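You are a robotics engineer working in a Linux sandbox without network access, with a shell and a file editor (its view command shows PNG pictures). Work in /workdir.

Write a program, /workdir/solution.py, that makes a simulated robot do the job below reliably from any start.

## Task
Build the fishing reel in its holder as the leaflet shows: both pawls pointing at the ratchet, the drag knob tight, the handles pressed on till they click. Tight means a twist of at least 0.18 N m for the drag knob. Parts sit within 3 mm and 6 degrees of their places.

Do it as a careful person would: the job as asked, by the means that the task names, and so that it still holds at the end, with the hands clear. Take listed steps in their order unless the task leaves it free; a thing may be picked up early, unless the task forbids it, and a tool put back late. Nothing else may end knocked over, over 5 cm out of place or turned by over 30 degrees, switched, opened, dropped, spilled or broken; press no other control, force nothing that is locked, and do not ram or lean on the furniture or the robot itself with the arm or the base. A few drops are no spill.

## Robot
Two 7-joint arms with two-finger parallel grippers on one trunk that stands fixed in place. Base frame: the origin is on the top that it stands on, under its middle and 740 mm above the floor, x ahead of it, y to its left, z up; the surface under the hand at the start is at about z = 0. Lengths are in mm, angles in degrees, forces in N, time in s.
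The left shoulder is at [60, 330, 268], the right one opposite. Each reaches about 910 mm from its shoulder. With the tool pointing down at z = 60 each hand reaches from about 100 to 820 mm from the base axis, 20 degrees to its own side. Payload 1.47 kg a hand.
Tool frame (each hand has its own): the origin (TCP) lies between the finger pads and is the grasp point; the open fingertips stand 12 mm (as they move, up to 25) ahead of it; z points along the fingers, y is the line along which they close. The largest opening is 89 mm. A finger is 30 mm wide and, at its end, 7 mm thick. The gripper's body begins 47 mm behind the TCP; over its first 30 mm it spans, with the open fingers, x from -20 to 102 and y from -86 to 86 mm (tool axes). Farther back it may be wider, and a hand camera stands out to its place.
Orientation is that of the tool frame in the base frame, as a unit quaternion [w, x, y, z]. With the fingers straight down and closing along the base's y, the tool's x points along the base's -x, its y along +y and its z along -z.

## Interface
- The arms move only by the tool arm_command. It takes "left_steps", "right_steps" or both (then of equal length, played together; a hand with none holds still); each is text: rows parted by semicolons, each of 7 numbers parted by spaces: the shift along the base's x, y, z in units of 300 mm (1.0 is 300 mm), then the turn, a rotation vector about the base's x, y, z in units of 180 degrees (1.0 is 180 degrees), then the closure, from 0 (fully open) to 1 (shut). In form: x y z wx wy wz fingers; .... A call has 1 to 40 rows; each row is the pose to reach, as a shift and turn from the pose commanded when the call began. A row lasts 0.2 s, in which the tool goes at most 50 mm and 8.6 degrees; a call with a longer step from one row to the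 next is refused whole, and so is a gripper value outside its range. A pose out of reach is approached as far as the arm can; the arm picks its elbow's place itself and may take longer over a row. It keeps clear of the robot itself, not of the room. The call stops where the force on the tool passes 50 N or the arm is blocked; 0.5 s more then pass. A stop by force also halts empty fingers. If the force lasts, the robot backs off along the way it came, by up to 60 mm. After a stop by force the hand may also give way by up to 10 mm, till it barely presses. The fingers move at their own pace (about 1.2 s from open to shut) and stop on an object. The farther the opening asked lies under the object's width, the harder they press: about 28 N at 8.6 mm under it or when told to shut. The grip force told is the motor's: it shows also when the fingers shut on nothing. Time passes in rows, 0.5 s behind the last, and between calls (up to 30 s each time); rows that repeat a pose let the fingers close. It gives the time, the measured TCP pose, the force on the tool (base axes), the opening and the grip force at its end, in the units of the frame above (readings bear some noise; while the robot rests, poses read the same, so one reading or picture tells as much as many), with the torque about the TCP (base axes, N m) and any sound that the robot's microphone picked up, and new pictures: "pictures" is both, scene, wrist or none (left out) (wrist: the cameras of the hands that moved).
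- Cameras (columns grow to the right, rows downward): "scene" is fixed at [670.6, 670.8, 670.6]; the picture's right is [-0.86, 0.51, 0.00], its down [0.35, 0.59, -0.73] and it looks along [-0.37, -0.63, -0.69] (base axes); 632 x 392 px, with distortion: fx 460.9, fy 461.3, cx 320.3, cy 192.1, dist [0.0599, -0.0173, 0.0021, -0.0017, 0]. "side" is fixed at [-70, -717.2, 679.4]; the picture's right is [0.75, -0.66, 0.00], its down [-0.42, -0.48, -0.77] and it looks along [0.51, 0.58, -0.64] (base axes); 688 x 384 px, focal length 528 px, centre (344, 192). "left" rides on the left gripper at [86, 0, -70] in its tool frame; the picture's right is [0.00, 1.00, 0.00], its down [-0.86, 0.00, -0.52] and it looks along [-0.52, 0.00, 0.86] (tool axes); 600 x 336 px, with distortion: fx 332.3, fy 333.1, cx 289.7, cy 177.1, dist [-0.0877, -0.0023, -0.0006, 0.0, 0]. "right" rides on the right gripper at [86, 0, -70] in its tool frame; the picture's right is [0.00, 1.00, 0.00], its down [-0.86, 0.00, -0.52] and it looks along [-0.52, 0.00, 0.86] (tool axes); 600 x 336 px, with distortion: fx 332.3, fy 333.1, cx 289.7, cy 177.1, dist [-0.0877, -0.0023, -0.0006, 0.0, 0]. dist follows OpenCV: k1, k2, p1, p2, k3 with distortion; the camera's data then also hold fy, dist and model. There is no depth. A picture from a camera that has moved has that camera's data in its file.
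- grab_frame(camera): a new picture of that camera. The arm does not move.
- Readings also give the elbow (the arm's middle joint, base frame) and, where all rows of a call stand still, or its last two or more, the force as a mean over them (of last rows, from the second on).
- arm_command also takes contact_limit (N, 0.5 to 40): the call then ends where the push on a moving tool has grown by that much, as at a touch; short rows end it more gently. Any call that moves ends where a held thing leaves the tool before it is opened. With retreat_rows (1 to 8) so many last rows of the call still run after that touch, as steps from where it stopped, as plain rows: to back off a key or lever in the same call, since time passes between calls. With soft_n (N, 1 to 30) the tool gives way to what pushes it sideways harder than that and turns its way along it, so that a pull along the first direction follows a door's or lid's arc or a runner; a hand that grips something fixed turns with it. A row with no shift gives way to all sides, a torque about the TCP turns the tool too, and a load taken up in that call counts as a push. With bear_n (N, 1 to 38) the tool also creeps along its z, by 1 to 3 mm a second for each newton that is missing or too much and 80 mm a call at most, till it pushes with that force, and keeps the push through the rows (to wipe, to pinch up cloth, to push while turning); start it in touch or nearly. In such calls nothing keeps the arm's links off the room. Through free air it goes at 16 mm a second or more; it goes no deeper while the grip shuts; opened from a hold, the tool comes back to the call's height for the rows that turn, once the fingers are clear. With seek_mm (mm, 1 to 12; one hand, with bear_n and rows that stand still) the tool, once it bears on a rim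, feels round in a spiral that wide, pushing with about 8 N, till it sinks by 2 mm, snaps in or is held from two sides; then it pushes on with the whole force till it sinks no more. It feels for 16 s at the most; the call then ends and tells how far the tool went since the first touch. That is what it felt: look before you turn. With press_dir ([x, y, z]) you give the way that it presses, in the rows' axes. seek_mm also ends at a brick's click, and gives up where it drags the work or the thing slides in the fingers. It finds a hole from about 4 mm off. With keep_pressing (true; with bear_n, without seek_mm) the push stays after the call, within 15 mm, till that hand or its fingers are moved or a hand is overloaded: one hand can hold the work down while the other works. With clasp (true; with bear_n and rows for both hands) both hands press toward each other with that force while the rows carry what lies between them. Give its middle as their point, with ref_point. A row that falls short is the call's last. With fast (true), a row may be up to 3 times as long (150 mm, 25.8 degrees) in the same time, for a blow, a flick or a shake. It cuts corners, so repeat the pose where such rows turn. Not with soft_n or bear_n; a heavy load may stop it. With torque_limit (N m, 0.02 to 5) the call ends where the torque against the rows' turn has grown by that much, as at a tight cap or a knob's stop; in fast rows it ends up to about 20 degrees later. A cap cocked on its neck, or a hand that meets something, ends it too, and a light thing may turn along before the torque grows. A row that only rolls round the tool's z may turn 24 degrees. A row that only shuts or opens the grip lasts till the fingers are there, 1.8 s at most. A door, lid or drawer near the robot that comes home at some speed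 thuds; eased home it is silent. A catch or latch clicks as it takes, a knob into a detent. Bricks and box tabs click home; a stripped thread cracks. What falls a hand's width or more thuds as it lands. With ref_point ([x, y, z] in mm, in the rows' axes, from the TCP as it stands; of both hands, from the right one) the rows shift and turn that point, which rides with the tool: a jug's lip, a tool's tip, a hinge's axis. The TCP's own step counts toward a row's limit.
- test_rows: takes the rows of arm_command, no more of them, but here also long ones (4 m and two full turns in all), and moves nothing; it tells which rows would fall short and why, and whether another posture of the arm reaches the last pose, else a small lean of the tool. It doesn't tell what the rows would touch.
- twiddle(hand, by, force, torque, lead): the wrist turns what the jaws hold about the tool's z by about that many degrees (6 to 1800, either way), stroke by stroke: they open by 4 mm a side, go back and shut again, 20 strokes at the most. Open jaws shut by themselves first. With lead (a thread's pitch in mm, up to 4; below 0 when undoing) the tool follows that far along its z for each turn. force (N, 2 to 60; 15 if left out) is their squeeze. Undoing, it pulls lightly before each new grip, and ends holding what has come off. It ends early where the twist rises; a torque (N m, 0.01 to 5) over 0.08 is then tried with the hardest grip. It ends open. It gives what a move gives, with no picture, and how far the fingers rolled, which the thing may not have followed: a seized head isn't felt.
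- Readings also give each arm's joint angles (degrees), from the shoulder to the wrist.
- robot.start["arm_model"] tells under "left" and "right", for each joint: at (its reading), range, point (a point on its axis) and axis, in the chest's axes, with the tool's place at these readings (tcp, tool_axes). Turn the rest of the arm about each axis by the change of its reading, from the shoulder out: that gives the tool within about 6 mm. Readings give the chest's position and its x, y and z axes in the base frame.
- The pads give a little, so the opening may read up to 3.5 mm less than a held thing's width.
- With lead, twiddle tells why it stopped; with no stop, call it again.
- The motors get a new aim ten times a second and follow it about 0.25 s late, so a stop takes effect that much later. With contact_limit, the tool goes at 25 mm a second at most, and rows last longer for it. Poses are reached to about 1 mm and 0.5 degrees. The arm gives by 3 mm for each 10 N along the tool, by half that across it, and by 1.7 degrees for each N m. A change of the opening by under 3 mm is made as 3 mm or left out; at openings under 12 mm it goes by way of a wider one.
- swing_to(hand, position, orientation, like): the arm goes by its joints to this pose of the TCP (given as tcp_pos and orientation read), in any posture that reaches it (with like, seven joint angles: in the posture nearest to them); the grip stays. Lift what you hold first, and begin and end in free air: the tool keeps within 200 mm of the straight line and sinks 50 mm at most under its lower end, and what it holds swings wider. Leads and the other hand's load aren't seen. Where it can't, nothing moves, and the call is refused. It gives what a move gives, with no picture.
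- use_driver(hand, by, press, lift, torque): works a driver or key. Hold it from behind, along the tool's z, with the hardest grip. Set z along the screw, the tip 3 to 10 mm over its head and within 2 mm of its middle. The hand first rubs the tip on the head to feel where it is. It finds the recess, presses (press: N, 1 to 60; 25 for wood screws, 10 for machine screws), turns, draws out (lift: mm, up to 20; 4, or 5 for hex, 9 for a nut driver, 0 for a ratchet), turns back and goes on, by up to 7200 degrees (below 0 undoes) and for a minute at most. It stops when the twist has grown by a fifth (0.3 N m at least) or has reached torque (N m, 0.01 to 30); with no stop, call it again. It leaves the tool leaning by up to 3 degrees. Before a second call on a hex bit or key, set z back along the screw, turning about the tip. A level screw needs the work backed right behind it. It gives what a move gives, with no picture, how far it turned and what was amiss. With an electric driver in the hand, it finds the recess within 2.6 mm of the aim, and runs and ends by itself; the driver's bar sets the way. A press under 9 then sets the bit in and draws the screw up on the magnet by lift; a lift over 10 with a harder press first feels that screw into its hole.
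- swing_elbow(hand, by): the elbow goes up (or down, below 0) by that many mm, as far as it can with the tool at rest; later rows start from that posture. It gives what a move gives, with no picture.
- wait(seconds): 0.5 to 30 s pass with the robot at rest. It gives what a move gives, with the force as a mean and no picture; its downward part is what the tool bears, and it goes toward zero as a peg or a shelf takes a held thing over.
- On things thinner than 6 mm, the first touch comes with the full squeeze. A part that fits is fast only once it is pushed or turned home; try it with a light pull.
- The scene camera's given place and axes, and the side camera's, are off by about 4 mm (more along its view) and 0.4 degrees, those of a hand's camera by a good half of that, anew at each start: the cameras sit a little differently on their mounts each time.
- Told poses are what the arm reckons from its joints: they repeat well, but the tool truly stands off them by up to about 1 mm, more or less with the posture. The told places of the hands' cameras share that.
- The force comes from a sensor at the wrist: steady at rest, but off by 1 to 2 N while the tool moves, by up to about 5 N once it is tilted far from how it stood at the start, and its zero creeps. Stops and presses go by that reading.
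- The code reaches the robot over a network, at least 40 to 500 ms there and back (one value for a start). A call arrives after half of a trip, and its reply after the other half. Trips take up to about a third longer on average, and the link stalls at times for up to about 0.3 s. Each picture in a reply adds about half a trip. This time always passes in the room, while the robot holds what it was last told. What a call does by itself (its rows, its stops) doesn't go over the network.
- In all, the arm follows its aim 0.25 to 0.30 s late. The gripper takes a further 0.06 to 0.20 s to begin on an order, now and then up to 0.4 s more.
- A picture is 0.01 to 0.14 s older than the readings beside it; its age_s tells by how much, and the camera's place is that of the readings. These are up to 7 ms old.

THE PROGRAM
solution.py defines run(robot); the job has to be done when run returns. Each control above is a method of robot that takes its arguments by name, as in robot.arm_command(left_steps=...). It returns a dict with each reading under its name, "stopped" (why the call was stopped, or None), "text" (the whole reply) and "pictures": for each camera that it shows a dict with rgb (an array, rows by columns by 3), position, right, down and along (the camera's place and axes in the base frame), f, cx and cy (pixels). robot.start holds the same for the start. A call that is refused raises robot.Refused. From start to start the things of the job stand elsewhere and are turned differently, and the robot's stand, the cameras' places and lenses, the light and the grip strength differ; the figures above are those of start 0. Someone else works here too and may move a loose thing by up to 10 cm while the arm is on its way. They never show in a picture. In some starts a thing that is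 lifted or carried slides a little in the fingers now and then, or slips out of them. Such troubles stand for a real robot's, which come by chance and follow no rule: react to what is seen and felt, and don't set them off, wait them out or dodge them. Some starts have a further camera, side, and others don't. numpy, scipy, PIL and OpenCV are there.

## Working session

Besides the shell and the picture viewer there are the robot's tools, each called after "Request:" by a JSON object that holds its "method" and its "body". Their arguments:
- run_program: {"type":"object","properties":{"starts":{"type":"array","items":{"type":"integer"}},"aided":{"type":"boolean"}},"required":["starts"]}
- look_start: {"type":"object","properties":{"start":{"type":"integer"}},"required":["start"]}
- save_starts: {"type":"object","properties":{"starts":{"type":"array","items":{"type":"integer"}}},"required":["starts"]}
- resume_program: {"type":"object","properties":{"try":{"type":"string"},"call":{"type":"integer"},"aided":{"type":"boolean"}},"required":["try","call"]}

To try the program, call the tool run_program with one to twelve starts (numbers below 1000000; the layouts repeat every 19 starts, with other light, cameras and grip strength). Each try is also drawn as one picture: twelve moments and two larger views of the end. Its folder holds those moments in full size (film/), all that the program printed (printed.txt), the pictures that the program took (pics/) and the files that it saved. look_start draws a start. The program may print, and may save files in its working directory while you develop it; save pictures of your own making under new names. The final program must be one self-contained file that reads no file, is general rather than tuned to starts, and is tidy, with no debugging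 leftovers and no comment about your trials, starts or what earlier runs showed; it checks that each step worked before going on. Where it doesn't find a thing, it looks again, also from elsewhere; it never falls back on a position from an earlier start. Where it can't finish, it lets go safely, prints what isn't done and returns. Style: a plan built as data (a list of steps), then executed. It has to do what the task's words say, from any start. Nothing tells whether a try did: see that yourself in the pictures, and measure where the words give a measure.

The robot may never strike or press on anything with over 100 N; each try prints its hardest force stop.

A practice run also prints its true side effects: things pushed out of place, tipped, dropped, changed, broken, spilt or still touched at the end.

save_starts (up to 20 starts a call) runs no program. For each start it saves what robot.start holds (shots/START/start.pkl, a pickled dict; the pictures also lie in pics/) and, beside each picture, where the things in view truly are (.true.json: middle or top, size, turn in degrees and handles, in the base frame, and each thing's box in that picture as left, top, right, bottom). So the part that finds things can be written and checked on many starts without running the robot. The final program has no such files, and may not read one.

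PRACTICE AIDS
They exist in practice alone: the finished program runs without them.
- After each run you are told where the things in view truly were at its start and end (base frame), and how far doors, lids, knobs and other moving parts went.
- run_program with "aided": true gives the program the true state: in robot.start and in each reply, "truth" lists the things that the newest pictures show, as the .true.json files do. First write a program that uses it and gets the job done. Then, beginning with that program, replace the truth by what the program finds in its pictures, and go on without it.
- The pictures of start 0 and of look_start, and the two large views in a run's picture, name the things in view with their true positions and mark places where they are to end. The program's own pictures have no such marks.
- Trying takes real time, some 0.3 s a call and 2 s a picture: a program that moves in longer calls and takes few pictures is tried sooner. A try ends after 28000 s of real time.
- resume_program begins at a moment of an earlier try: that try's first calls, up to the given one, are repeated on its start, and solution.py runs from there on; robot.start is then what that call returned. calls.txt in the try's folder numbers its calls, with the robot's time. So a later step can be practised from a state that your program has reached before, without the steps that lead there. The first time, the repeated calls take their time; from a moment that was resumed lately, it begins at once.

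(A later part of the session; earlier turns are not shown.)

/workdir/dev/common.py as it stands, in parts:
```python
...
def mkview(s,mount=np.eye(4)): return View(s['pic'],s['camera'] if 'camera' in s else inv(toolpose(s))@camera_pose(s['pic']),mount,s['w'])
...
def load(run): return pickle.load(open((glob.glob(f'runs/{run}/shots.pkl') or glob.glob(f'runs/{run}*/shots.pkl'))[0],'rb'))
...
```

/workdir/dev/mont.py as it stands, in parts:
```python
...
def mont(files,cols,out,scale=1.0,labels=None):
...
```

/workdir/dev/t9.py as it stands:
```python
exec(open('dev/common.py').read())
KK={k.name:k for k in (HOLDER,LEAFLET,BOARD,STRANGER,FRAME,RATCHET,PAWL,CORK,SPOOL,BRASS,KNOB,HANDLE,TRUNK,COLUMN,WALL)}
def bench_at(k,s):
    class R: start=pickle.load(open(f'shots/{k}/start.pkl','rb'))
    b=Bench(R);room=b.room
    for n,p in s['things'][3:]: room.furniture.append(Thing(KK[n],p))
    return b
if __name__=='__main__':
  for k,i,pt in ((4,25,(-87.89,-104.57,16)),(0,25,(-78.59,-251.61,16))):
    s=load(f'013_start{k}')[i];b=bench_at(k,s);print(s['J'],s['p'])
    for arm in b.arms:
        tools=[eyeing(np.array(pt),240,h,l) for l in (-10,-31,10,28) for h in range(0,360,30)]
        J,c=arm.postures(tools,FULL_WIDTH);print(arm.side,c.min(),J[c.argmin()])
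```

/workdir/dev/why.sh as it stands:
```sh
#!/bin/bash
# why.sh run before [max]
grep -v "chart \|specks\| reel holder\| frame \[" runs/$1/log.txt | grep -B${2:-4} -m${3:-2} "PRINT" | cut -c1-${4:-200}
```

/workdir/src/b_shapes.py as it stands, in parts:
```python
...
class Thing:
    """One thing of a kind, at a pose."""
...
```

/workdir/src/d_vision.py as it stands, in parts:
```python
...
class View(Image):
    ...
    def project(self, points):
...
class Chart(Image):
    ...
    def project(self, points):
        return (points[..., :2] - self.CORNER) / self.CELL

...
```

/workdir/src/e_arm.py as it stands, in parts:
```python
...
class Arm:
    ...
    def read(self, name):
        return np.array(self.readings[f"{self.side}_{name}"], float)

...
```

Request:
{"method": "run_program", "body": {"starts": [0,3,4,6,7,8,9,10,12,15,16,18], "aided": false}}

```text
start 0: the program ran to its end; ended at 1202 s after 797 calls; force stops 0; side effects: none; picture: runs/020_start0/film.png
truly, at the start (base frame, mm): reel frame middle [275.0, 171.0, 37.0], turned 59.0 degrees; brass ratchet middle [462.0, 346.0, 7.0], turned -123.0 degrees; steel pawl middle [369.0, 306.0, 6.0], turned 28.0 degrees; steel pawl middle [421.0, 236.0, 6.0], turned -69.0 degrees; cork washer middle [497.0, 206.0, 23.0], turned -63.0 degrees; reel spool middle [215.0, -217.0, 19.0], turned -46.0 degrees; brass washer middle [528.0, 143.0, 22.0], turned -63.0 degrees; drag knob middle [420.0, -219.0, 8.0], turned -32.0 degrees; reel handle middle [271.0, -356.0, 8.0], turned -37.0 degrees; reel handle middle [519.0, -404.0, 8.0], turned -73.0 degrees; fishing reel leaflet middle [667.0, -141.0, 133.0], turned -91.0 degrees; peg board middle [512.0, 174.0, 12.0], turned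 -63.0 degrees
truly, at the end (base frame, mm): reel frame middle [362.0, -49.0, 53.0], turned -91.0 degrees; brass ratchet middle [376.0, -50.0, 26.0], turned 172.0 degrees; steel pawl middle [376.0, -21.0, 26.0], turned -91.0 degrees; steel pawl middle [375.0, -78.0, 26.0], turned 88.0 degrees; cork washer middle [376.0, -50.0, 35.0], turned -107.0 degrees; reel spool middle [376.0, -49.0, 56.0], turned 88.0 degrees; brass washer middle [375.0, -50.0, 75.0], turned -91.0 degrees; drag knob middle [376.0, -50.0, 85.0], turned -25.0 degrees; reel handle middle [377.0, -9.0, 77.0], turned 50.0 degrees; reel handle middle [374.0, -89.0, 76.0], turned 43.0 degrees
press the handle home: the handle did not click
press the handle home: the handle did not click
press the handle home: the handle did not click
press the handle home: the handle did not click
Not done: press the handle home; take the hands clear

start 3: the program ran to its end; ended at 1081 s after 716 calls; force stops 0; side effects: none; picture: runs/020_start3/film.png
truly, at the start (base frame, mm): reel frame middle [210.0, 96.0, 37.0], turned -30.0 degrees; brass ratchet middle [372.0, 184.0, 7.0], turned -113.0 degrees; steel pawl middle [365.0, 256.0, 6.0], turned -132.0 degrees; steel pawl middle [324.0, 266.0, 6.0], turned -167.0 degrees; cork washer middle [462.0, 220.0, 23.0], turned -53.0 degrees; reel spool middle [358.0, -285.0, 19.0], turned -112.0 degrees; brass washer middle [504.0, 164.0, 22.0], turned -53.0 degrees; drag knob middle [475.0, -219.0, 8.0], turned -41.0 degrees; reel handle middle [206.0, -269.0, 8.0], turned -162.0 degrees; reel handle middle [373.0, -391.0, 8.0], turned -112.0 degrees; fishing reel leaflet middle [667.0, -71.0, 133.0], turned -90.0 degrees; peg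 board middle [483.0, 192.0, 12.0], turned -53.0 degrees
truly, at the end (base frame, mm): reel frame middle [362.0, -50.0, 53.0], turned -88.0 degrees; brass ratchet middle [376.0, -50.0, 26.0], turned -144.0 degrees; steel pawl middle [378.0, -78.0, 26.0], turned 91.0 degrees; steel pawl middle [375.0, -22.0, 26.0], turned -88.0 degrees; cork washer middle [377.0, -50.0, 35.0], turned -116.0 degrees; reel spool middle [376.0, -50.0, 56.0], turned -87.0 degrees; brass washer middle [377.0, -49.0, 75.0], turned -88.0 degrees; drag knob middle [376.0, -50.0, 85.0], turned -26.0 degrees; reel handle middle [378.0, -90.0, 77.0], turned -123.0 degrees; reel handle middle [374.0, -10.0, 76.0], turned 48.0 degrees
press the handle home: the handle did not click
press the handle home: the handle did not click
press the handle home: the handle did not click
press the handle home: the handle did not click
Not done: press the handle home; take the hands clear

start 4: the program ran to its end; ended at 202 s after 138 calls; force stops 0; side effects: reel frame is still touched; picture: runs/020_start4/film.png
truly, at the start (base frame, mm): reel frame middle [252.0, 129.0, 37.0], turned -39.0 degrees; brass ratchet middle [277.0, 335.0, 7.0], turned -5.0 degrees; steel pawl middle [219.0, 280.0, 6.0], turned 65.0 degrees; steel pawl middle [389.0, 230.0, 6.0], turned 45.0 degrees; cork washer middle [489.0, 192.0, 23.0], turned -116.0 degrees; reel spool middle [221.0, -240.0, 19.0], turned 51.0 degrees; brass washer middle [459.0, 129.0, 22.0], turned -116.0 degrees; drag knob middle [470.0, -259.0, 8.0], turned 39.0 degrees; reel handle middle [460.0, -314.0, 8.0], turned 110.0 degrees; reel handle middle [462.0, -407.0, 8.0], turned 100.0 degrees; fishing reel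 leaflet middle [656.0, -77.0, 133.0], turned -87.0 degrees; peg board middle [474.0, 161.0, 12.0], turned -116.0 degrees; fishing bobber middle [665.0, 510.0, 15.0], turned -90.0 degrees; fishing bobber middle [715.0, 450.0, 15.0], turned -90.0 degrees
truly, at the end (base frame, mm): reel frame middle [435.0, 360.0, 152.0], turned 91.0 degrees; brass ratchet middle [277.0, 335.0, 7.0], turned -5.0 degrees; steel pawl middle [219.0, 280.0, 6.0], turned 65.0 degrees; steel pawl middle [389.0, 230.0, 6.0], turned 45.0 degrees; cork washer middle [489.0, 192.0, 23.0], turned -116.0 degrees; reel spool middle [221.0, -240.0, 19.0], turned 51.0 degrees; brass washer middle [459.0, 129.0, 22.0], turned -116.0 degrees; drag knob middle [470.0, -259.0, 8.0], turned 39.0 degrees; reel handle middle [460.0, -314.0, 8.0], turned 110.0 degrees; reel handle middle [462.0, -407.0, 8.0], turned 100.0 degrees; peg board middle [474.0, 161.0, 12.0], turned -116.0 degrees; fishing bobber middle [665.0, 510.0, 15.0], turned -90.0 degrees; fishing bobber middle [715.0, 450.0, 15.0], turned -90.0 degrees
take the hands clear: there is no place to put the frame down
take the hands clear: there is no place to put the frame down
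take the hands clear: there is no place to put the frame down
take the hands clear: there is no place to put the frame down
Not done: put the frame on the holder; put the ratchet on the frame; put the pawl on the frame; put the pawl o

start 6: the program ran to its end; ended at 1332 s after 803 calls; force stops 0; side effects: none; picture: runs/020_start6/film.png
truly, at the start (base frame, mm): reel frame middle [246.0, 444.0, 37.0], turned -106.0 degrees; brass ratchet middle [186.0, 185.0, 7.0], turned 25.0 degrees; steel pawl middle [276.0, 247.0, 6.0], turned 174.0 degrees; steel pawl middle [376.0, 218.0, 6.0], turned 75.0 degrees; cork washer middle [444.0, 278.0, 23.0], turned -73.0 degrees; reel spool middle [164.0, -141.0, 19.0], turned -139.0 degrees; brass washer middle [464.0, 211.0, 22.0], turned -73.0 degrees; drag knob middle [486.0, -124.0, 8.0], turned -50.0 degrees; reel handle middle [373.0, -236.0, 8.0], turned 155.0 degrees; reel handle middle [409.0, -310.0, 8.0], turned 107.0 degrees; fishing reel leaflet middle [640.0, 91.0, 133.0], turned -88.0 degrees; peg board middle [454.0, 245.0, 12.0], turned -73.0 degrees; fishing bobber middle [665.0, 610.0, 15.0], turned -90.0 degrees
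truly, at the end (base frame, mm): reel frame middle [360.0, 50.0, 53.0], turned -89.0 degrees; brass ratchet middle [374.0, 50.0, 27.0], turned 57.0 degrees; steel pawl middle [276.0, 247.0, 6.0], turned 174.0 degrees; steel pawl middle [376.0, 218.0, 6.0], turned 75.0 degrees; cork washer middle [444.0, 278.0, 23.0], turned -73.0 degrees; reel spool middle [164.0, -141.0, 19.0], turned -139.0 degrees; brass washer middle [464.0, 211.0, 22.0], turned -73.0 degrees; drag knob middle [486.0, -124.0, 8.0], turned -50.0 degrees; reel handle middle [373.0, -236.0, 8.0], turned 155.0 degrees; reel handle middle [409.0, -310.0, 8.0], turned 107.0 degrees
put the ratchet on the frame: no ratchet is to be seen
put the ratchet on the frame: no ratchet is to be seen
put the ratchet on the frame: no ratchet is to be seen
put the ratchet on the frame: no ratchet is to be seen
Not done: put the ratchet on the frame; put the pawl on the frame; put the pawl on the frame; put the cork was

start 7: the program ran to its end; ended at 1080 s after 618 calls; force stops 0; side effects: none; picture: runs/020_start7/film.png
truly, at the start (base frame, mm): reel frame middle [146.0, 88.0, 37.0], turned 63.0 degrees; brass ratchet middle [310.0, 150.0, 7.0], turned 44.0 degrees; steel pawl middle [284.0, 94.0, 6.0], turned -105.0 degrees; steel pawl middle [551.0, 278.0, 6.0], turned -79.0 degrees; cork washer middle [463.0, 185.0, 23.0], turned -83.0 degrees; reel spool middle [496.0, -185.0, 19.0], turned -8.0 degrees; brass washer middle [472.0, 116.0, 22.0], turned -83.0 degrees; drag knob middle [379.0, -239.0, 8.0], turned 112.0 degrees; reel handle middle [205.0, -230.0, 8.0], turned -149.0 degrees; reel handle middle [391.0, -405.0, 8.0], turned -154.0 degrees; fishing reel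 leaflet middle [669.0, -50.0, 133.0], turned -90.0 degrees; peg board middle [467.0, 150.0, 12.0], turned -83.0 degrees
truly, at the end (base frame, mm): reel frame middle [361.0, -51.0, 53.0], turned -89.0 degrees; brass ratchet middle [375.0, -51.0, 27.0], turned 35.0 degrees; steel pawl middle [376.0, -79.0, 26.0], turned 90.0 degrees; steel pawl middle [375.0, -22.0, 26.0], turned -89.0 degrees; cork washer middle [375.0, -51.0, 35.0], turned -150.0 degrees; reel spool middle [375.0, -51.0, 56.0], turned 90.0 degrees; brass washer middle [376.0, -51.0, 75.0], turned -107.0 degrees; drag knob middle [375.0, -51.0, 85.0], turned 125.0 degrees; reel handle middle [376.0, -91.0, 76.0], turned 18.0 degrees; reel handle middle [375.0, -11.0, 76.0], turned 45.0 degrees
put the spool on the frame: the spool is no longer where it was
The reel is built.

start 8: the program ran to its end; ended at 1200 s after 628 calls; force stops 0; side effects: none; picture: runs/020_start8/film.png
truly, at the start (base frame, mm): reel frame middle [223.0, 82.0, 37.0], turned -157.0 degrees; brass ratchet middle [284.0, 317.0, 7.0], turned 57.0 degrees; steel pawl middle [211.0, 264.0, 6.0], turned 163.0 degrees; steel pawl middle [480.0, 118.0, 6.0], turned 107.0 degrees; cork washer middle [363.0, 112.0, 23.0], turned -70.0 degrees; reel spool middle [207.0, -401.0, 19.0], turned 33.0 degrees; brass washer middle [387.0, 46.0, 22.0], turned -70.0 degrees; drag knob middle [450.0, -259.0, 8.0], turned -18.0 degrees; reel handle middle [354.0, -271.0, 13.0], turned -80.0 degrees; reel handle middle [374.0, -435.0, 8.0], turned -2.0 degrees; fishing reel leaflet middle [600.0, -166.0, 133.0], turned -87.0 degrees; peg board middle [375.0, 79.0, 12.0], turned -70.0 degrees; fishing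 bobber middle [665.0, 400.0, 15.0], turned -90.0 degrees; fishing bobber middle [615.0, 460.0, 15.0], turned -90.0 degrees
truly, at the end (base frame, mm): reel frame middle [311.0, -100.0, 53.0], turned -90.0 degrees; brass ratchet middle [325.0, -100.0, 26.0], turned 26.0 degrees; steel pawl middle [325.0, -72.0, 26.0], turned -90.0 degrees; steel pawl middle [324.0, -128.0, 26.0], turned 90.0 degrees; cork washer middle [325.0, -100.0, 35.0], turned -121.0 degrees; reel spool middle [325.0, -100.0, 56.0], turned -91.0 degrees; brass washer middle [325.0, -100.0, 75.0], turned -103.0 degrees; drag knob middle [325.0, -100.0, 85.0], turned 5.0 degrees; reel handle middle [325.0, -140.0, 76.0], turned -51.0 degrees; reel handle middle [326.0, -60.0, 76.0], turned -165.0 degrees
put the handle on the spool: the handle is no longer where it was
The reel is built.

start 9: the program ran to its end; ended at 226 s after 159 calls; force stops 0; side effects: reel frame is still touched; picture: runs/020_start9/film.png
truly, at the start (base frame, mm): reel frame middle [441.0, 348.0, 37.0], turned 144.0 degrees; brass ratchet middle [45.0, 229.0, 7.0], turned 145.0 degrees; steel pawl middle [151.0, 216.0, 6.0], turned -29.0 degrees; steel pawl middle [231.0, 219.0, 6.0], turned 111.0 degrees; cork washer middle [308.0, 183.0, 23.0], turned -58.0 degrees; reel spool middle [249.0, -280.0, 19.0], turned -100.0 degrees; brass washer middle [345.0, 124.0, 22.0], turned -58.0 degrees; drag knob middle [367.0, -251.0, 8.0], turned 36.0 degrees; reel handle middle [72.0, -214.0, 8.0], turned -27.0 degrees; reel handle middle [362.0, -341.0, 8.0], turned 74.0 degrees; fishing reel leaflet middle [541.0, -39.0, 133.0], turned -87.0 degrees; fishing bobber middle [565.0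, 510.0, 15.0], turned -90.0 degrees; fishing bobber middle [615.0, 450.0, 15.0], turned -90.0 degrees; peg board middle [326.0, 154.0, 12.0], turned -58.0 degrees
truly, at the end (base frame, mm): reel frame middle [250.0, 370.0, 150.0], turned -45.0 degrees; brass ratchet middle [45.0, 229.0, 7.0], turned 145.0 degrees; steel pawl middle [151.0, 216.0, 6.0], turned -29.0 degrees; steel pawl middle [231.0, 219.0, 6.0], turned 111.0 degrees; cork washer middle [308.0, 183.0, 23.0], turned -58.0 degrees; reel spool middle [249.0, -280.0, 19.0], turned -100.0 degrees; brass washer middle [345.0, 124.0, 22.0], turned -58.0 degrees; drag knob middle [367.0, -251.0, 8.0], turned 36.0 degrees; reel handle middle [72.0, -214.0, 8.0], turned -27.0 degrees; reel handle middle [362.0, -341.0, 8.0], turned 74.0 degrees; peg board middle [326.0, 154.0, 12.0], turned -58.0 degrees; fishing bobber middle [565.0, 510.0, 15.0], turned -90.0 degrees; fishing bobber middle [615.0, 450.0, 15.0], turned -90.0 degrees
take the hands clear: there is no place to put the frame down
take the hands clear: there is no place to put the frame down
take the hands clear: there is no place to put the frame down
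take the hands clear: there is no place to put the frame down
Not done: put the frame on the holder; put the ratchet on the frame; put the pawl on the frame; put the pawl o

start 10: the program ran to its end; ended at 1156 s after 723 calls; force stops 0; side effects: none; picture: runs/020_start10/film.png
truly, at the start (base frame, mm): reel frame middle [332.0, 156.0, 37.0], turned 58.0 degrees; brass ratchet middle [356.0, 358.0, 7.0], turned -164.0 degrees; steel pawl middle [188.0, 308.0, 6.0], turned -60.0 degrees; steel pawl middle [464.0, 313.0, 6.0], turned 22.0 degrees; cork washer middle [463.0, 201.0, 23.0], turned -90.0 degrees; reel spool middle [579.0, -347.0, 19.0], turned 150.0 degrees; brass washer middle [463.0, 131.0, 22.0], turned -90.0 degrees; drag knob middle [415.0, -198.0, 8.0], turned 62.0 degrees; reel handle middle [296.0, -348.0, 8.0], turned -138.0 degrees; reel handle middle [436.0, -276.0, 8.0], turned 56.0 degrees; peg board middle [463.0, 166.0, 12.0], turned -90.0 degrees; fishing reel leaflet middle [642.0, -35.0, 133.0], turned -96.0 degrees; fishing bobber middle [665.0, 510.0, 15.0], turned -90.0 degrees; fishing bobber middle [715.0, 450.0, 15.0], turned -90.0 degrees
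truly, at the end (base frame, mm): reel frame middle [362.0, -51.0, 53.0], turned -90.0 degrees; brass ratchet middle [376.0, -51.0, 27.0], turned 144.0 degrees; steel pawl middle [413.0, 258.0, 5.0], turned -55.0 degrees; steel pawl middle [376.0, -80.0, 26.0], turned 89.0 degrees; cork washer middle [463.0, 201.0, 23.0], turned -90.0 degrees; reel spool middle [579.0, -347.0, 19.0], turned 150.0 degrees; brass washer middle [463.0, 131.0, 22.0], turned -90.0 degrees; drag knob middle [415.0, -198.0, 8.0], turned 62.0 degrees; reel handle middle [296.0, -348.0, 8.0], turned -138.0 degrees; reel handle middle [436.0, -276.0, 8.0], turned 56.0 degrees
put the pawl on the frame: the pawl does not go on
put the pawl on the frame: the pawl slipped out of the fingers
put the pawl on the frame: no pawl is to be seen
put the pawl on the frame: no pawl is to be seen
Not done: put the pawl on the frame; put the cork washer on the frame; put the spool on the frame; put the bra

start 12: the program ran to its end; ended at 1740 s after 1267 calls; force stops 0; side effects: none; picture: runs/020_start12/film.png
truly, at the start (base frame, mm): reel frame middle [148.0, 57.0, 37.0], turned 97.0 degrees; brass ratchet middle [354.0, 358.0, 7.0], turned 71.0 degrees; steel pawl middle [291.0, 243.0, 6.0], turned -37.0 degrees; steel pawl middle [318.0, 113.0, 6.0], turned 173.0 degrees; cork washer middle [493.0, 193.0, 23.0], turned -87.0 degrees; reel spool middle [164.0, -217.0, 19.0], turned -162.0 degrees; brass washer middle [497.0, 124.0, 22.0], turned -87.0 degrees; drag knob middle [445.0, -269.0, 8.0], turned 157.0 degrees; reel handle middle [288.0, -272.0, 8.0], turned 142.0 degrees; reel handle middle [374.0, -369.0, 8.0], turned -24.0 degrees; fishing reel leaflet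 middle [656.0, 9.0, 133.0], turned -93.0 degrees; peg board middle [495.0, 159.0, 12.0], turned -87.0 degrees
truly, at the end (base frame, mm): reel frame middle [362.0, -50.0, 53.0], turned -89.0 degrees; brass ratchet middle [376.0, -49.0, 26.0], turned 27.0 degrees; steel pawl middle [376.0, -21.0, 26.0], turned -89.0 degrees; steel pawl middle [377.0, -78.0, 26.0], turned 91.0 degrees; cork washer middle [376.0, -49.0, 35.0], turned -118.0 degrees; reel spool middle [376.0, -50.0, 56.0], turned 92.0 degrees; brass washer middle [377.0, -50.0, 75.0], turned -118.0 degrees; drag knob middle [376.0, -50.0, 85.0], turned -175.0 degrees; reel handle middle [378.0, -90.0, 76.0], turned 117.0 degrees; reel handle middle [375.0, -10.0, 76.0], turned -131.0 degrees
press the handle home: the handle did not click
press the handle home: the handle did not click
press the handle home: the handle did not click
The reel is built.

start 15: the program ran to its end; ended at 1004 s after 662 calls; force stops 0; side effects: none; picture: runs/020_start15/film.png
truly, at the start (base frame, mm): reel frame middle [227.0, 169.0, 37.0], turned -65.0 degrees; brass ratchet middle [91.0, -78.0, 7.0], turned -94.0 degrees; steel pawl middle [326.0, 24.0, 6.0], turned -13.0 degrees; steel pawl middle [369.0, 154.0, 6.0], turned 72.0 degrees; cork washer middle [465.0, 65.0, 23.0], turned -94.0 degrees; reel spool middle [267.0, -496.0, 19.0], turned 41.0 degrees; brass washer middle [460.0, -5.0, 22.0], turned -94.0 degrees; drag knob middle [358.0, -373.0, 8.0], turned -173.0 degrees; reel handle middle [165.0, -253.0, 8.0], turned 3.0 degrees; reel handle middle [445.0, -415.0, 8.0], turned 146.0 degrees; fishing reel leaflet middle [645.0, -88.0, 133.0], turned -92.0 degrees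; peg board middle [463.0, 30.0, 12.0], turned -94.0 degrees
truly, at the end (base frame, mm): reel frame middle [362.0, -150.0, 53.0], turned -92.0 degrees; steel pawl middle [375.0, -179.0, 26.0], turned 88.0 degrees; cork washer middle [376.0, -151.0, 35.0], turned -149.0 degrees; reel spool middle [376.0, -151.0, 56.0], turned 87.0 degrees; brass washer middle [376.0, -151.0, 75.0], turned -108.0 degrees; drag knob middle [376.0, -151.0, 85.0], turned -147.0 degrees; reel handle middle [378.0, -111.0, 77.0], turned -4.0 degrees; reel handle middle [521.0, -419.0, 13.0], turned -2.0 degrees
press the handle home: the handle did not click
press the handle home: the handle did not click
press the handle home: the handle did not click
press the handle home: the handle did not click
Not done: press the handle home; put the handle on the spool; press the handle home; take the hands clear

start 16: the program ran to its end; ended at 1009 s after 643 calls; force stops 0; side effects: none; picture: runs/020_start16/film.png
truly, at the start (base frame, mm): reel frame middle [299.0, 127.0, 37.0], turned 111.0 degrees; brass ratchet middle [146.0, 185.0, 7.0], turned 121.0 degrees; steel pawl middle [378.0, 243.0, 6.0], turned 2.0 degrees; steel pawl middle [311.0, 323.0, 6.0], turned 178.0 degrees; cork washer middle [543.0, 185.0, 23.0], turned -108.0 degrees; reel spool middle [268.0, -228.0, 19.0], turned -14.0 degrees; brass washer middle [522.0, 118.0, 22.0], turned -108.0 degrees; drag knob middle [387.0, -239.0, 8.0], turned -108.0 degrees; reel handle middle [158.0, -243.0, 8.0], turned -95.0 degrees; reel handle middle [245.0, -387.0, 8.0], turned -114.0 degrees; fishing reel leaflet middle [616.0, -161.0, 133.0], turned -87.0 degrees; peg board middle [532.0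, 151.0, 12.0], turned -108.0 degrees
truly, at the end (base frame, mm): reel frame middle [362.0, -50.0, 53.0], turned -88.0 degrees; brass ratchet middle [376.0, -50.0, 26.0], turned -27.0 degrees; steel pawl middle [375.0, -21.0, 26.0], turned -87.0 degrees; steel pawl middle [378.0, -78.0, 26.0], turned 92.0 degrees; cork washer middle [377.0, -50.0, 35.0], turned -148.0 degrees; reel spool middle [376.0, -50.0, 56.0], turned 92.0 degrees; brass washer middle [376.0, -49.0, 75.0], turned -135.0 degrees; drag knob middle [376.0, -50.0, 85.0], turned -83.0 degrees; reel handle middle [377.0, -89.0, 77.0], turned 93.0 degrees; reel handle middle [245.0, -387.0, 8.0], turned -114.0 degrees
press the handle home: the handle did not click
press the handle home: the handle did not click
press the handle home: the handle did not click
press the handle home: the handle did not click
Not done: press the handle home; put the handle on the spool; press the handle home; take the hands clear

start 18: the program ran to its end; ended at 955 s after 503 calls; force stops 0; side effects: none; picture: runs/020_start18/film.png
truly, at the start (base frame, mm): reel frame middle [254.0, 257.0, 37.0], turned -63.0 degrees; brass ratchet middle [270.0, 490.0, 7.0], turned 96.0 degrees; steel pawl middle [322.0, 364.0, 6.0], turned -166.0 degrees; steel pawl middle [396.0, 453.0, 6.0], turned 171.0 degrees; cork washer middle [409.0, 252.0, 23.0], turned -92.0 degrees; reel spool middle [120.0, -142.0, 19.0], turned -103.0 degrees; brass washer middle [407.0, 182.0, 22.0], turned -92.0 degrees; drag knob middle [421.0, -130.0, 8.0], turned 58.0 degrees; reel handle middle [186.0, -234.0, 8.0], turned 102.0 degrees; reel handle middle [298.0, -301.0, 8.0], turned -131.0 degrees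; fishing reel leaflet middle [644.0, 38.0, 133.0], turned -92.0 degrees; peg board middle [408.0, 217.0, 12.0], turned -92.0 degrees; fishing bobber middle [665.0, 610.0, 15.0], turned -90.0 degrees
truly, at the end (base frame, mm): reel frame middle [361.0, 49.0, 53.0], turned -90.0 degrees; brass ratchet middle [375.0, 49.0, 26.0], turned 24.0 degrees; steel pawl middle [376.0, 21.0, 26.0], turned 90.0 degrees; steel pawl middle [376.0, 77.0, 26.0], turned -90.0 degrees; cork washer middle [375.0, 49.0, 35.0], turned -120.0 degrees; reel spool middle [375.0, 49.0, 56.0], turned 89.0 degrees; brass washer middle [375.0, 49.0, 75.0], turned -105.0 degrees; drag knob middle [375.0, 49.0, 85.0], turned 56.0 degrees; reel handle middle [186.0, -234.0, 8.0], turned 102.0 degrees; reel handle middle [298.0, -301.0, 8.0], turned -131.0 degrees
put the handle on the spool: the arm cannot go there: it found no way there; nothing moved
put the handle on the spool: there is no clear way for the arm
put the handle on the spool: the arm cannot go there: it found no way there; nothing moved
put the handle on the spool: there is no clear way for the arm
Not done: put the handle on the spool; press the handle home; put the handle on the spool; press the handle ho
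```

```bash
cd /workdir; for k in 0 12 16; do echo == $k; grep -A3000 "STEP tighten" runs/020_start$k/log.txt | grep "press \|lowered\|check \|reply\|STEP\|load" | cut -c1-150 | awk '/ press -?[0-9]/{printf "(%s %s %s)", $5,$6,substr($7,1,1); next} {print ""; printf "%s", substr($0,8)}' | cut -c1-230 | tail -n 16; done
```

```text
== 0
#134 c672 lowered handle 0 [0 0] 1.63 12 [ 2.  -0.9  0. ] [ 0.4  -0.39]
#135 c678 check handle[374.51 -8.68 62.54 y30.7 t0.0] 0.72 [0.02 0.48 0.21] 0.09
#135 c678 STEP press the handle home 0(2.92 0.10 F)(1.92 0.10 F)(1.62 3.30 F)(1.72 6.00 F)(1.62 10.20 F)(1.62 13.20 F)(1.42 16.90 F)(1.02 18.10 F)(0.92 22.10 F)(0.92 24.60 F)(0.82 27.60 F)(0.82 31.50 F)(0.92 35.50 F)(0.82 39.80 F)
#135 c697 PRINT press the handle home: the handle did not click
#135 c697 STEP press the handle home 1(3.42 -0.20 F)(2.12 -0.10 F)(1.82 3.80 F)(1.72 5.20 F)(1.62 8.90 F)(1.42 12.80 F)(1.42 16.10 F)(1.22 17.60 F)(0.92 21.10 F)(0.92 23.10 F)(0.92 27.30 F)(0.82 31.50 F)(0.92 35.50 F)(0.92 38.70 F
#135 c716 PRINT press the handle home: the handle did not click
#135 c716 STEP press the handle home 2(3.42 -0.10 F)(2.02 0.20 F)(1.82 3.40 F)(1.72 5.30 F)(1.62 8.80 F)(1.42 13.20 F)(1.42 18.10 F)(1.22 17.80 F)(1.12 21.40 F)(1.12 25.30 F)(1.02 27.50 F)(1.02 31.60 F)(1.02 35.50 F)(0.82 39.50 F)
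#135 c735 PRINT press the handle home: the handle did not click
#135 c735 STEP press the handle home 3(3.32 -0.20 F)(2.22 0.10 F)(1.72 3.70 F)(1.62 5.30 F)(1.52 9.20 F)(1.52 13.40 F)(1.42 16.40 F)(1.32 18.20 F)(1.22 21.10 F)(1.12 25.30 F)(1.12 27.30 F)(1.12 31.70 F)(1.02 35.70 F)(1.22 39.90 F)
#135 c754 PRINT press the handle home: the handle did not click
#135 c754 STEP press the handle home 4(3.22 0.10 F)(2.02 -0.10 F)(1.82 3.90 F)(1.72 5.60 F)(1.52 9.30 F)(1.52 13.60 F)(1.52 16.90 F)(1.42 18.40 F)(1.22 22.10 F)(1.12 25.40 F)(1.12 27.70 F)(1.12 31.70 F)(1.02 35.80 F)(1.22 40.00 F)
#135 c772 PRINT press the handle home: the handle did not click
#135 c772 STEP press the handle home 5(3.12 -0.10 F)(1.92 -0.10 F)(1.62 3.00 F)(1.62 5.50 F)(1.62 9.10 F)(1.52 13.20 F)(1.52 16.80 F)(1.52 18.20 F)(1.42 21.60 F)(1.32 25.30 F)(1.32 29.50 F)(1.32 31.50 F)(1.32 35.80 F)(1.22 39.60 F
#135 c791 PRINT press the handle home: the handle did not click
#135 c791 STEP take the hands clear 0
#135 c793 PRINT Not done: press the handle home; take the hands clear
== 12
#86 c1154 reply right None {'heard': 'snap'} [376.30 -90.10 113.40](1.19 25.90 T)
#86 c1155 STEP put the handle on the spool 0
#90 c1172 load handle[387.43 -373.85 117.35 y158.2 t88.1] 0.76 0.84 [0.2 0.3 0.1 0.  0. ] [-0.5  0.2  0.8  0.4  0. ]
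#91 c1175 load handle[379.52 -279.76 117.42 y108.3 t88.3] 0.71 0.73 [ 0.  0. -0.  0.  0.] [ 0.3  0.1 -0.3 -0.2 -0. ]
#95 c1198 load handle[376.98 -280.47 118.08 y110.9 t88.0] 0.56 0.62 [0.1 0.2 0.1 0.  0. ] [-0.6  0.3  0.8 -1.   0. ]
#96 c1203 load handle[420.12 -199.07 109.01 y60.0 t0.5] 0.72 0.79 [-0.  -0.1  0.1  0.  -0. ] [-0.9 -0.   0.8 -0.9 -0. ]
#100 c1226 load handle[420.18 -198.41 110.16 y-0.0 t0.1] 0.65 0.71 [ 0.4  0.1  0.1  0.  -0. ] [-0.3  0.2  1.   0.2 -0. ]
#101 c1230 load handle[375.76 -10.64 110.31 y14.6 t0.2] 0.79 0.83 [-0.   0.1  0.1  0.   0. ] [-0.5  0.1  0.7  0.5  0. ]
#102 c1233 load handle[375.67 -12.08 80.43 y14.6 t0.2] 0.80 0.83 [-0.1  0.1  0.1  0.   0. ] [-0.5  0.1  0.6  0.4  0. ]
#102 c1235 lowered handle 0 [0 0] 12.17 12 [-0.1 -0.1  0.5] [ 0.52 -0.77]
#103 c1238 load handle[375.33 -10.06 77.71 y14.1 t0.1] 0.80 0.83 [-0.1 -0.   0.  -0.   0. ] [-0.3 -0.   0.4  0.2  0. ]
#103 c1241 lowered handle 1 [0 0] 1.35 12 [ 0.2 -0.2  0.1] [0.01 0.65]
#104 c1247 check handle[375.01 -9.77 62.42 y16.6 t0.0] 0.77 [-0.15  0.11 -0.19] -0.48
#104 c1247 STEP press the handle home 0(3.66 0.00 F)(1.86 0.30 F)(1.76 4.00 F)(1.66 6.10 F)(1.46 9.50 F)(1.36 13.00 F)
#104 c1257 reply right None {'heard': 'snap'} [375.60 -9.90 113.30](0.56 16.50 T)
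#104 c1258 STEP take the hands clear 0
== 16
#92 c524 lowered handle 0 [0 0] 1.88 12 [0.1 0.5 1. ] [ 0.55 -0.08]
#93 c530 check handle[373.75 -89.23 62.78 y88.9 t0.0] 0.76 [-0.21  0.19  0.15] 0.05
#93 c530 STEP press the handle home 0(4.07 -0.20 F)(1.57 -0.50 F)(1.17 2.30 F)(1.17 5.40 F)(1.07 9.90 F)(0.97 12.40 F)(0.87 15.90 F)(0.57 19.20 F)(0.37 21.20 F)(0.47 26.00 F)(0.37 30.30 F)(0.27 34.90 F)(0.37 37.20 F)(0.27 41.60 F)
#93 c548 PRINT press the handle home: the handle did not click
#93 c548 STEP press the handle home 1(3.37 0.50 F)(2.27 0.40 F)(1.37 2.90 F)(1.27 7.10 F)(1.17 10.80 F)(1.17 12.90 F)(0.87 16.70 F)(0.67 20.10 F)(0.57 23.10 F)(0.57 27.60 F)(0.47 32.20 F)(0.57 36.50 F)(0.57 37.60 F)(0.47 42.00 F)
#93 c566 PRINT press the handle home: the handle did not click
#93 c566 STEP press the handle home 2(3.07 0.20 F)(2.27 0.10 F)(1.27 2.60 F)(1.17 6.10 F)(1.07 10.50 F)(0.97 12.90 F)(0.77 17.10 F)(0.47 20.30 F)(0.47 23.10 F)(0.47 26.70 F)(0.37 32.10 F)(0.37 35.80 F)(0.17 37.70 F)(0.07 42.10 F)
#93 c584 PRINT press the handle home: the handle did not click
#93 c584 STEP press the handle home 3(3.07 -0.50 F)(1.87 -0.20 F)(1.17 2.60 F)(1.17 6.70 F)(1.07 10.60 F)(0.97 12.90 F)(0.77 16.00 F)(0.57 19.90 F)(0.57 22.90 F)(0.47 26.30 F)(0.47 30.80 F)(0.37 35.10 F)(0.37 37.50 F)(0.37 42.10 F
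#93 c602 PRINT press the handle home: the handle did not click
#93 c602 STEP press the handle home 4(3.17 0.00 F)(1.27 0.40 F)(1.17 2.30 F)(1.07 6.00 F)(0.87 10.40 F)(0.77 12.60 F)(0.97 16.20 F)(0.77 19.90 F)(0.67 23.00 F)(0.67 26.50 F)(0.57 32.00 F)(0.57 35.50 F)(0.57 37.60 F)(0.47 42.00 F)
#93 c620 PRINT press the handle home: the handle did not click
#93 c620 STEP press the handle home 5(2.87 0.10 F)(2.17 0.00 F)(1.17 2.50 F)(1.07 5.90 F)(0.97 10.40 F)(0.97 12.70 F)(0.77 16.70 F)(0.67 20.20 F)(0.57 21.70 F)(0.57 26.40 F)(0.47 30.50 F)(0.37 35.40 F)(0.37 37.60 F)(0.37 42.10 F)
#93 c638 PRINT press the handle home: the handle did not click
#93 c638 STEP take the hands clear 0
#93 c639 PRINT Not done: press the handle home; put the handle on the spool; press the handle home; take the hands clear
```

```bash
cd /workdir && sed -n '528,537p' runs/020_start16/calls.txt | cut -c1-200; for k in 0 3 7 8 12 15 16; do echo -n "$k: "; grep "lowered handle\|check handle\|snap\|did not click" runs/020_start$k/log.txt | awk '/lowered/{printf "[low %s off %s %s] ", $9, $(NF-1),$NF} /check/{printf "%s %s chk ", $5,$6} /snap/{printf "SNAP "} /did not/{printf "no "}'; grep -A1 snap runs/020_start$k/log.txt | grep " press " | awk '{printf " F=%s",$6}'; echo; done | cut -c1-330
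```

```text
528 875.5 s swing_to
529 876.7 s wait
530 876.9 s grab_frame
531 880.8 s arm_command
532 883.9 s swing_to
533 885.4 s arm_command
534 886.5 s arm_command
535 887.6 s arm_command
536 888.8 s arm_command
537 889.9 s arm_command
0: [low 2.25 off [0.36 0.18]] handle[375.19 -89.42 chk SNAP [low 1.63 off 0.4 -0.39]] handle[374.51 -8.68 chk no no no no no no  F=12.80
3: [low 1.92 off 0.28 -0.31]] handle[375.31 -10.49 chk SNAP [low 1.84 off [0.17 0.47]] handle[374.56 -90.78 chk no no no no no no  F=14.20
7: [low 1.19 off [-0.45 -0.72]] handle[373.00 -91.79 chk SNAP [low 12.00 off -0.8 ]] [low 1.40 off [-0.42 0.03]] handle[373.90 -11.67 chk SNAP  F=41.80 F=13.60
8: [low 11.24 off 0.5 -0.33]] [low 4.68 off [-0.36 -0.34]] [low ] off [0.57 1.08]] handle[324.67 -140.63 chk SNAP [low 1.05 off [0.19 0.18]] handle[325.06 -59.89 chk SNAP  F=15.70 F=17.80
12: [low 0.82 off 0.09 -1.02]] handle[374.54 -90.77 chk no no no SNAP [low 12.17 off 0.52 -0.77]] [low 1.35 off [0.01 0.65]] handle[375.01 -9.77 chk SNAP  F=25.90 F=16.50
15: [low 0.90 off [-0.6 0.23]] handle[374.78 -110.36 chk no no no no no no 
16: [low 1.88 off 0.55 -0.08]] handle[373.75 -89.23 chk no no no no no no 
```

```bash
cd /workdir && ls runs/020_start16/film | tr '\n' ' '; cat > /tmp/t.py <<'E'
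exec(open('dev/t9.py').read().split("if __name__")[0])
ims=[]
for run,i in (('020_start16',93),('020_start0',135),('020_start12',104)):
    s=load(run)[i];v=mkview(s,s['mount']);reel=[Thing(KK[n],p) for n,p in s['reel']];x,y=v.project(reel[-1].middle).astype(int)
    ims.append(cv2.resize(v.image[max(y-50,0):y+50,max(x-60,0):x+60,::-1].astype(np.uint8),None,fx=4,fy=4,interpolation=cv2.INTER_CUBIC))
s=load('020_start16')[92];ims.append(s['pic']['rgb'][...,::-1].copy())
mont(ims,4,'dev/o.png',.85)
E
python3 /tmp/t.py
```

```text
00_0s.png 01_34s.png 02_69s.png 03_110s.png 04_160s.png 05_226s.png 06_354s.png 07_491s.png 08_644s.png 09_758s.png 10_889s.png 11_1009s.png 
```

View /workdir/dev/o.png

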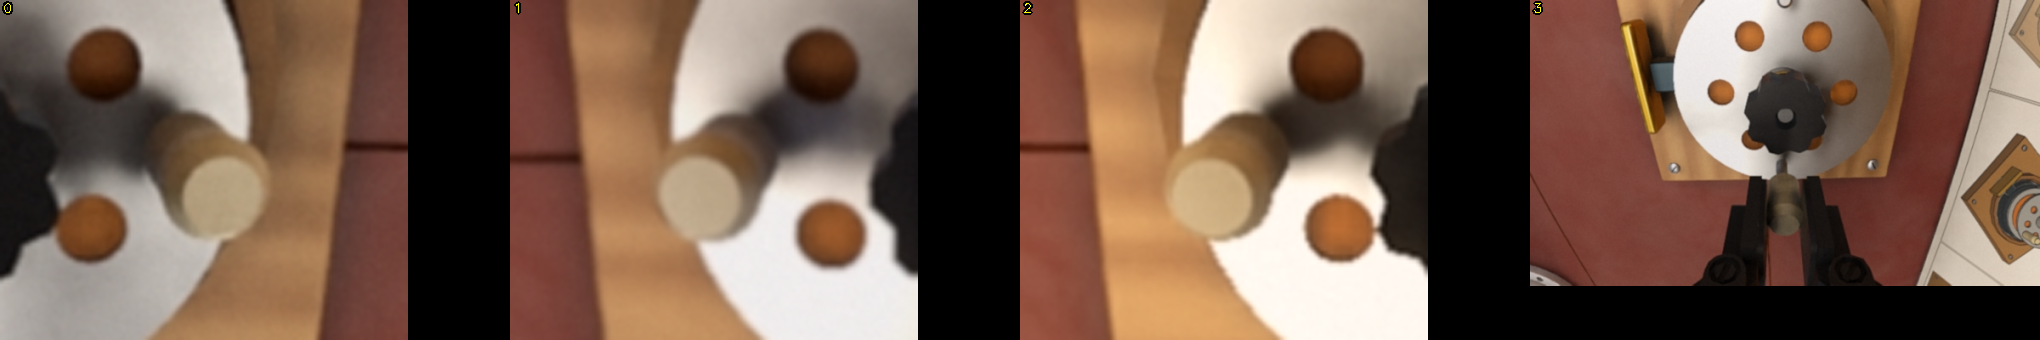

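```bash
cd /workdir && cat > solution.py <<'E'
import numpy as np
def run(robot):
    side='right';L=open('log.txt','w');r=robot.start
    p0=np.array(r[side+'_tcp_pos']);L.write(f"{p0} {r[side+'_width']} {r['left_tcp_pos']} {r[side+'_orientation']}\n")
    def go(tag,*rows,**kw):
        r=robot.arm_command(**{side+'_steps':';'.join('%f %f %f 0 0 0 1'%tuple(np.array(d)/300) for d in rows)},**kw)
        L.write(f"{tag} {(np.array(r[side+'_tcp_pos'])-p0).round(1)} F{r[side+'_ft_force']} T{r[side+'_wrist_torque']} {r.get('heard','')}\n");L.flush()
        return r
    for i in range(14):
        r=go('down',(0,0,-.9),(0,0,-1.8))
        if r[side+'_ft_force'][2]>22: break
    for rad in (0.7,1.5,2.5):
        for d in ((rad,0),(-2*rad,0),(rad,rad),(0,-2*rad),(0,rad)):
            r=go(f'side{rad}',(d[0]/2,d[1]/2,0),(*d,0),(*d,0))
            if 'heard' in r: return
E
```

```text
(no output)
```

Request:
{"method": "resume_program", "body": {"try": "020_start16", "call": 533}}

```text
start 16: the program ran to its end; ended at 910 s after 17 calls; force stops 0; side effects: reel handle0 is still touched; picture: runs/021_start16/film.png
truly, at the start (base frame, mm): reel frame middle [299.0, 127.0, 37.0], turned 111.0 degrees; brass ratchet middle [146.0, 185.0, 7.0], turned 121.0 degrees; steel pawl middle [378.0, 243.0, 6.0], turned 2.0 degrees; steel pawl middle [311.0, 323.0, 6.0], turned 178.0 degrees; cork washer middle [543.0, 185.0, 23.0], turned -108.0 degrees; reel spool middle [268.0, -228.0, 19.0], turned -14.0 degrees; brass washer middle [522.0, 118.0, 22.0], turned -108.0 degrees; drag knob middle [387.0, -239.0, 8.0], turned -108.0 degrees; reel handle middle [158.0, -243.0, 8.0], turned -95.0 degrees; reel handle middle [245.0, -387.0,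 8.0], turned -114.0 degrees; fishing reel leaflet middle [616.0, -161.0, 133.0], turned -87.0 degrees; peg board middle [532.0, 151.0, 12.0], turned -108.0 degrees
truly, at the end (base frame, mm): reel frame middle [362.0, -49.0, 53.0], turned -90.0 degrees; brass ratchet middle [376.0, -50.0, 26.0], turned -30.0 degrees; steel pawl middle [375.0, -21.0, 26.0], turned -90.0 degrees; steel pawl middle [376.0, -78.0, 26.0], turned 90.0 degrees; cork washer middle [376.0, -49.0, 35.0], turned -151.0 degrees; reel spool middle [376.0, -49.0, 56.0], turned 88.0 degrees; brass washer middle [375.0, -50.0, 75.0], turned -139.0 degrees; drag knob middle [376.0, -49.0, 85.0], turned -90.0 degrees; reel handle middle [375.0, -89.0, 76.0], turned 89.0 degrees; reel handle middle [245.0, -387.0, 8.0], turned -114.0 degrees; fishing reel leaflet middle [616.0, -161.0, 133.0], turned -87.0 degrees; peg board middle [532.0, 151.0, 12.0], turned -108.0 degrees
```

```bash
cd /workdir; cat $(ls -d runs/021*)/log.txt; dev/why.sh 020_start4 6 2 210; dev/why.sh 020_start9 5 1 210; grep PRINT runs/020_start{4,9}/log.txt | cut -c1-150 | head -4
```

```text
[372.8 -89.5 118.6] 0.0 [148.7, 570.0, 329.8] [0.001, 0.716, 0.698, 0.0]
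down [-0.4 -0.4 -1.9] F[0.3, 0.0, 0.2] T[-0.01, 0.04, -0.02] 
down [-0.2 -0.1 -4. ] F[-0.1, -0.1, 0.5] T[-0.03, 0.01, -0.01] 
down [ 0.  0. -4.] F[-0.1, -0.2, 2.4] T[0.0, 0.01, -0.01] 
down [ 0.6  0.2 -4. ] F[-1.4, -1.5, 7.2] T[-0.06, 0.07, -0.01] 
down [ 0.8  0.2 -4.1] F[-2.1, -1.9, 10.9] T[-0.08, 0.12, -0.01] 
down [ 0.9  0.2 -4.2] F[-2.9, -2.2, 12.7] T[-0.1, 0.13, -0.02] 
down [ 1.1  0.5 -4.4] F[-4.0, -3.1, 16.9] T[-0.15, 0.18, -0.01] 
down [ 2.2  1.1 -4.7] F[-4.3, -3.1, 19.9] T[-0.13, 0.17, -0.02] 
down [ 2.5  1.2 -4.8] F[-5.6, -4.2, 22.9] T[-0.18, 0.24, -0.01] 
side0.7 [ 2.7  1.3 -4.8] F[-5.2, -4.2, 23.0] T[-0.16, 0.23, -0.01] 
side0.7 [ 2.6  1.3 -4.8] F[-3.4, -4.4, 22.3] T[-0.16, 0.17, 0.0] 
side0.7 [ 2.7  1.4 -4.8] F[-4.5, -5.6, 23.0] T[-0.23, 0.21, 0.01] 
side0.7 [ 2.7  1.3 -4.8] F[-4.4, -3.2, 22.3] T[-0.16, 0.21, -0.01] 
side0.7 [ 2.7  1.  -4.7] F[-4.3, -3.3, 22.2] T[-0.15, 0.19, -0.02] 
side1.5 [ 2.9  1.  -4.7] F[-5.6, -4.3, 23.3] T[-0.2, 0.25, -0.01] 
side1.5 [ 2.3  1.1 -4.7] F[-1.6, -4.2, 21.5] T[-0.21, 0.12, -0.01] 
side1.5 [ 2.2  1.1 -5.5] F[-4.8, -8.5, 23.7] T[-0.3, 0.15, 0.0] snap
 178.7 #26 c123 lowered frame 8 [0. 1.] 3.51 8 [-0.3  0.3 -1.2] [ 1.39 -0.65]
 181.9 #26 c125 lowered frame 9 [-0.71  0.71] 3.71 8 [-0.1 -0.1 -0.6] [0.52 0.15]
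 184.9 #26 c127 lowered frame 10 [-1.  0.] 3.51 8 [ 0.   0.  -1.8] [-1.07 -1.76]
 187.9 #26 c129 lowered frame 11 [-0.71 -0.71] 3.61 8 [-0.1  0.  -1.6] [-0.51 -0.63]
 190.9 #26 c131 lowered frame 12 [-0. -1.] 3.61 8 [-0.3  0.2 -1.5] [-1.49  0.19]
 193.9 #26 c133 lowered frame 13 [ 0.71 -0.71] 3.31 8 [ 0.1  0.1 -1.6] [0.23 1.35]
 193.9 #26 c133 PRINT put the frame on the holder: the frame does not go on
 193.9 #26 c133 STEP put the frame on the holder 1
 199.0 #26 c135 went left [ -5. -17.  -0. 144.   0.  52. -20.] [ 1.  0. -1. -0. -0. -0.  0.]
 200.2 #27 c137 load frame[421.62 359.44 110.12 y-89.5 t0.3] 0.48 0.83 [ 1.3  0.1 -0.2 -0.  -0.2] [ 2.6 -0.1 -0.4  4.1 -1. ]
 200.2 #27 c137 PRINT put the frame on the holder: something lies where the frame was to be put down
 196.7 #26 c137 lowered frame 9 [-1.41  1.41] 5.04 8 [ 0.   0.2 -2. ] [2.03 0.07]
 200.2 #26 c140 lowered frame 10 [-2.  0.] 4.94 8 [-0.1 -0.1 -1.9] [ 1.36 -1.16]
 203.4 #26 c142 lowered frame 11 [-0.71 -0.71] 4.34 8 [-0.2  0.9  0.6] [ 0.16 -0.88]
 206.5 #26 c144 lowered frame 12 [-0. -1.] 4.24 8 [ 0.   0.3 -1.8] [-0.56 -1.03]
 209.6 #26 c146 lowered frame 13 [ 0.71 -0.71] 4.34 8 [-0.2  0.1 -1.4] [-1.04 -0.27]
 209.6 #26 c146 PRINT put the frame on the holder: the frame does not go on
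runs/020_start4/log.txt: 193.9 #26 c133 PRINT put the frame on the holder: the frame does not go on
runs/020_start4/log.txt: 200.2 #27 c137 PRINT put the frame on the holder: something lies where the frame was to be put down
runs/020_start4/log.txt: 202.3 #27 c138 PRINT put the frame on the holder: there is no place to put the frame down
runs/020_start4/log.txt: 202.3 #27 c138 PRINT put the frame on the holder: there is no place to put the frame down
```

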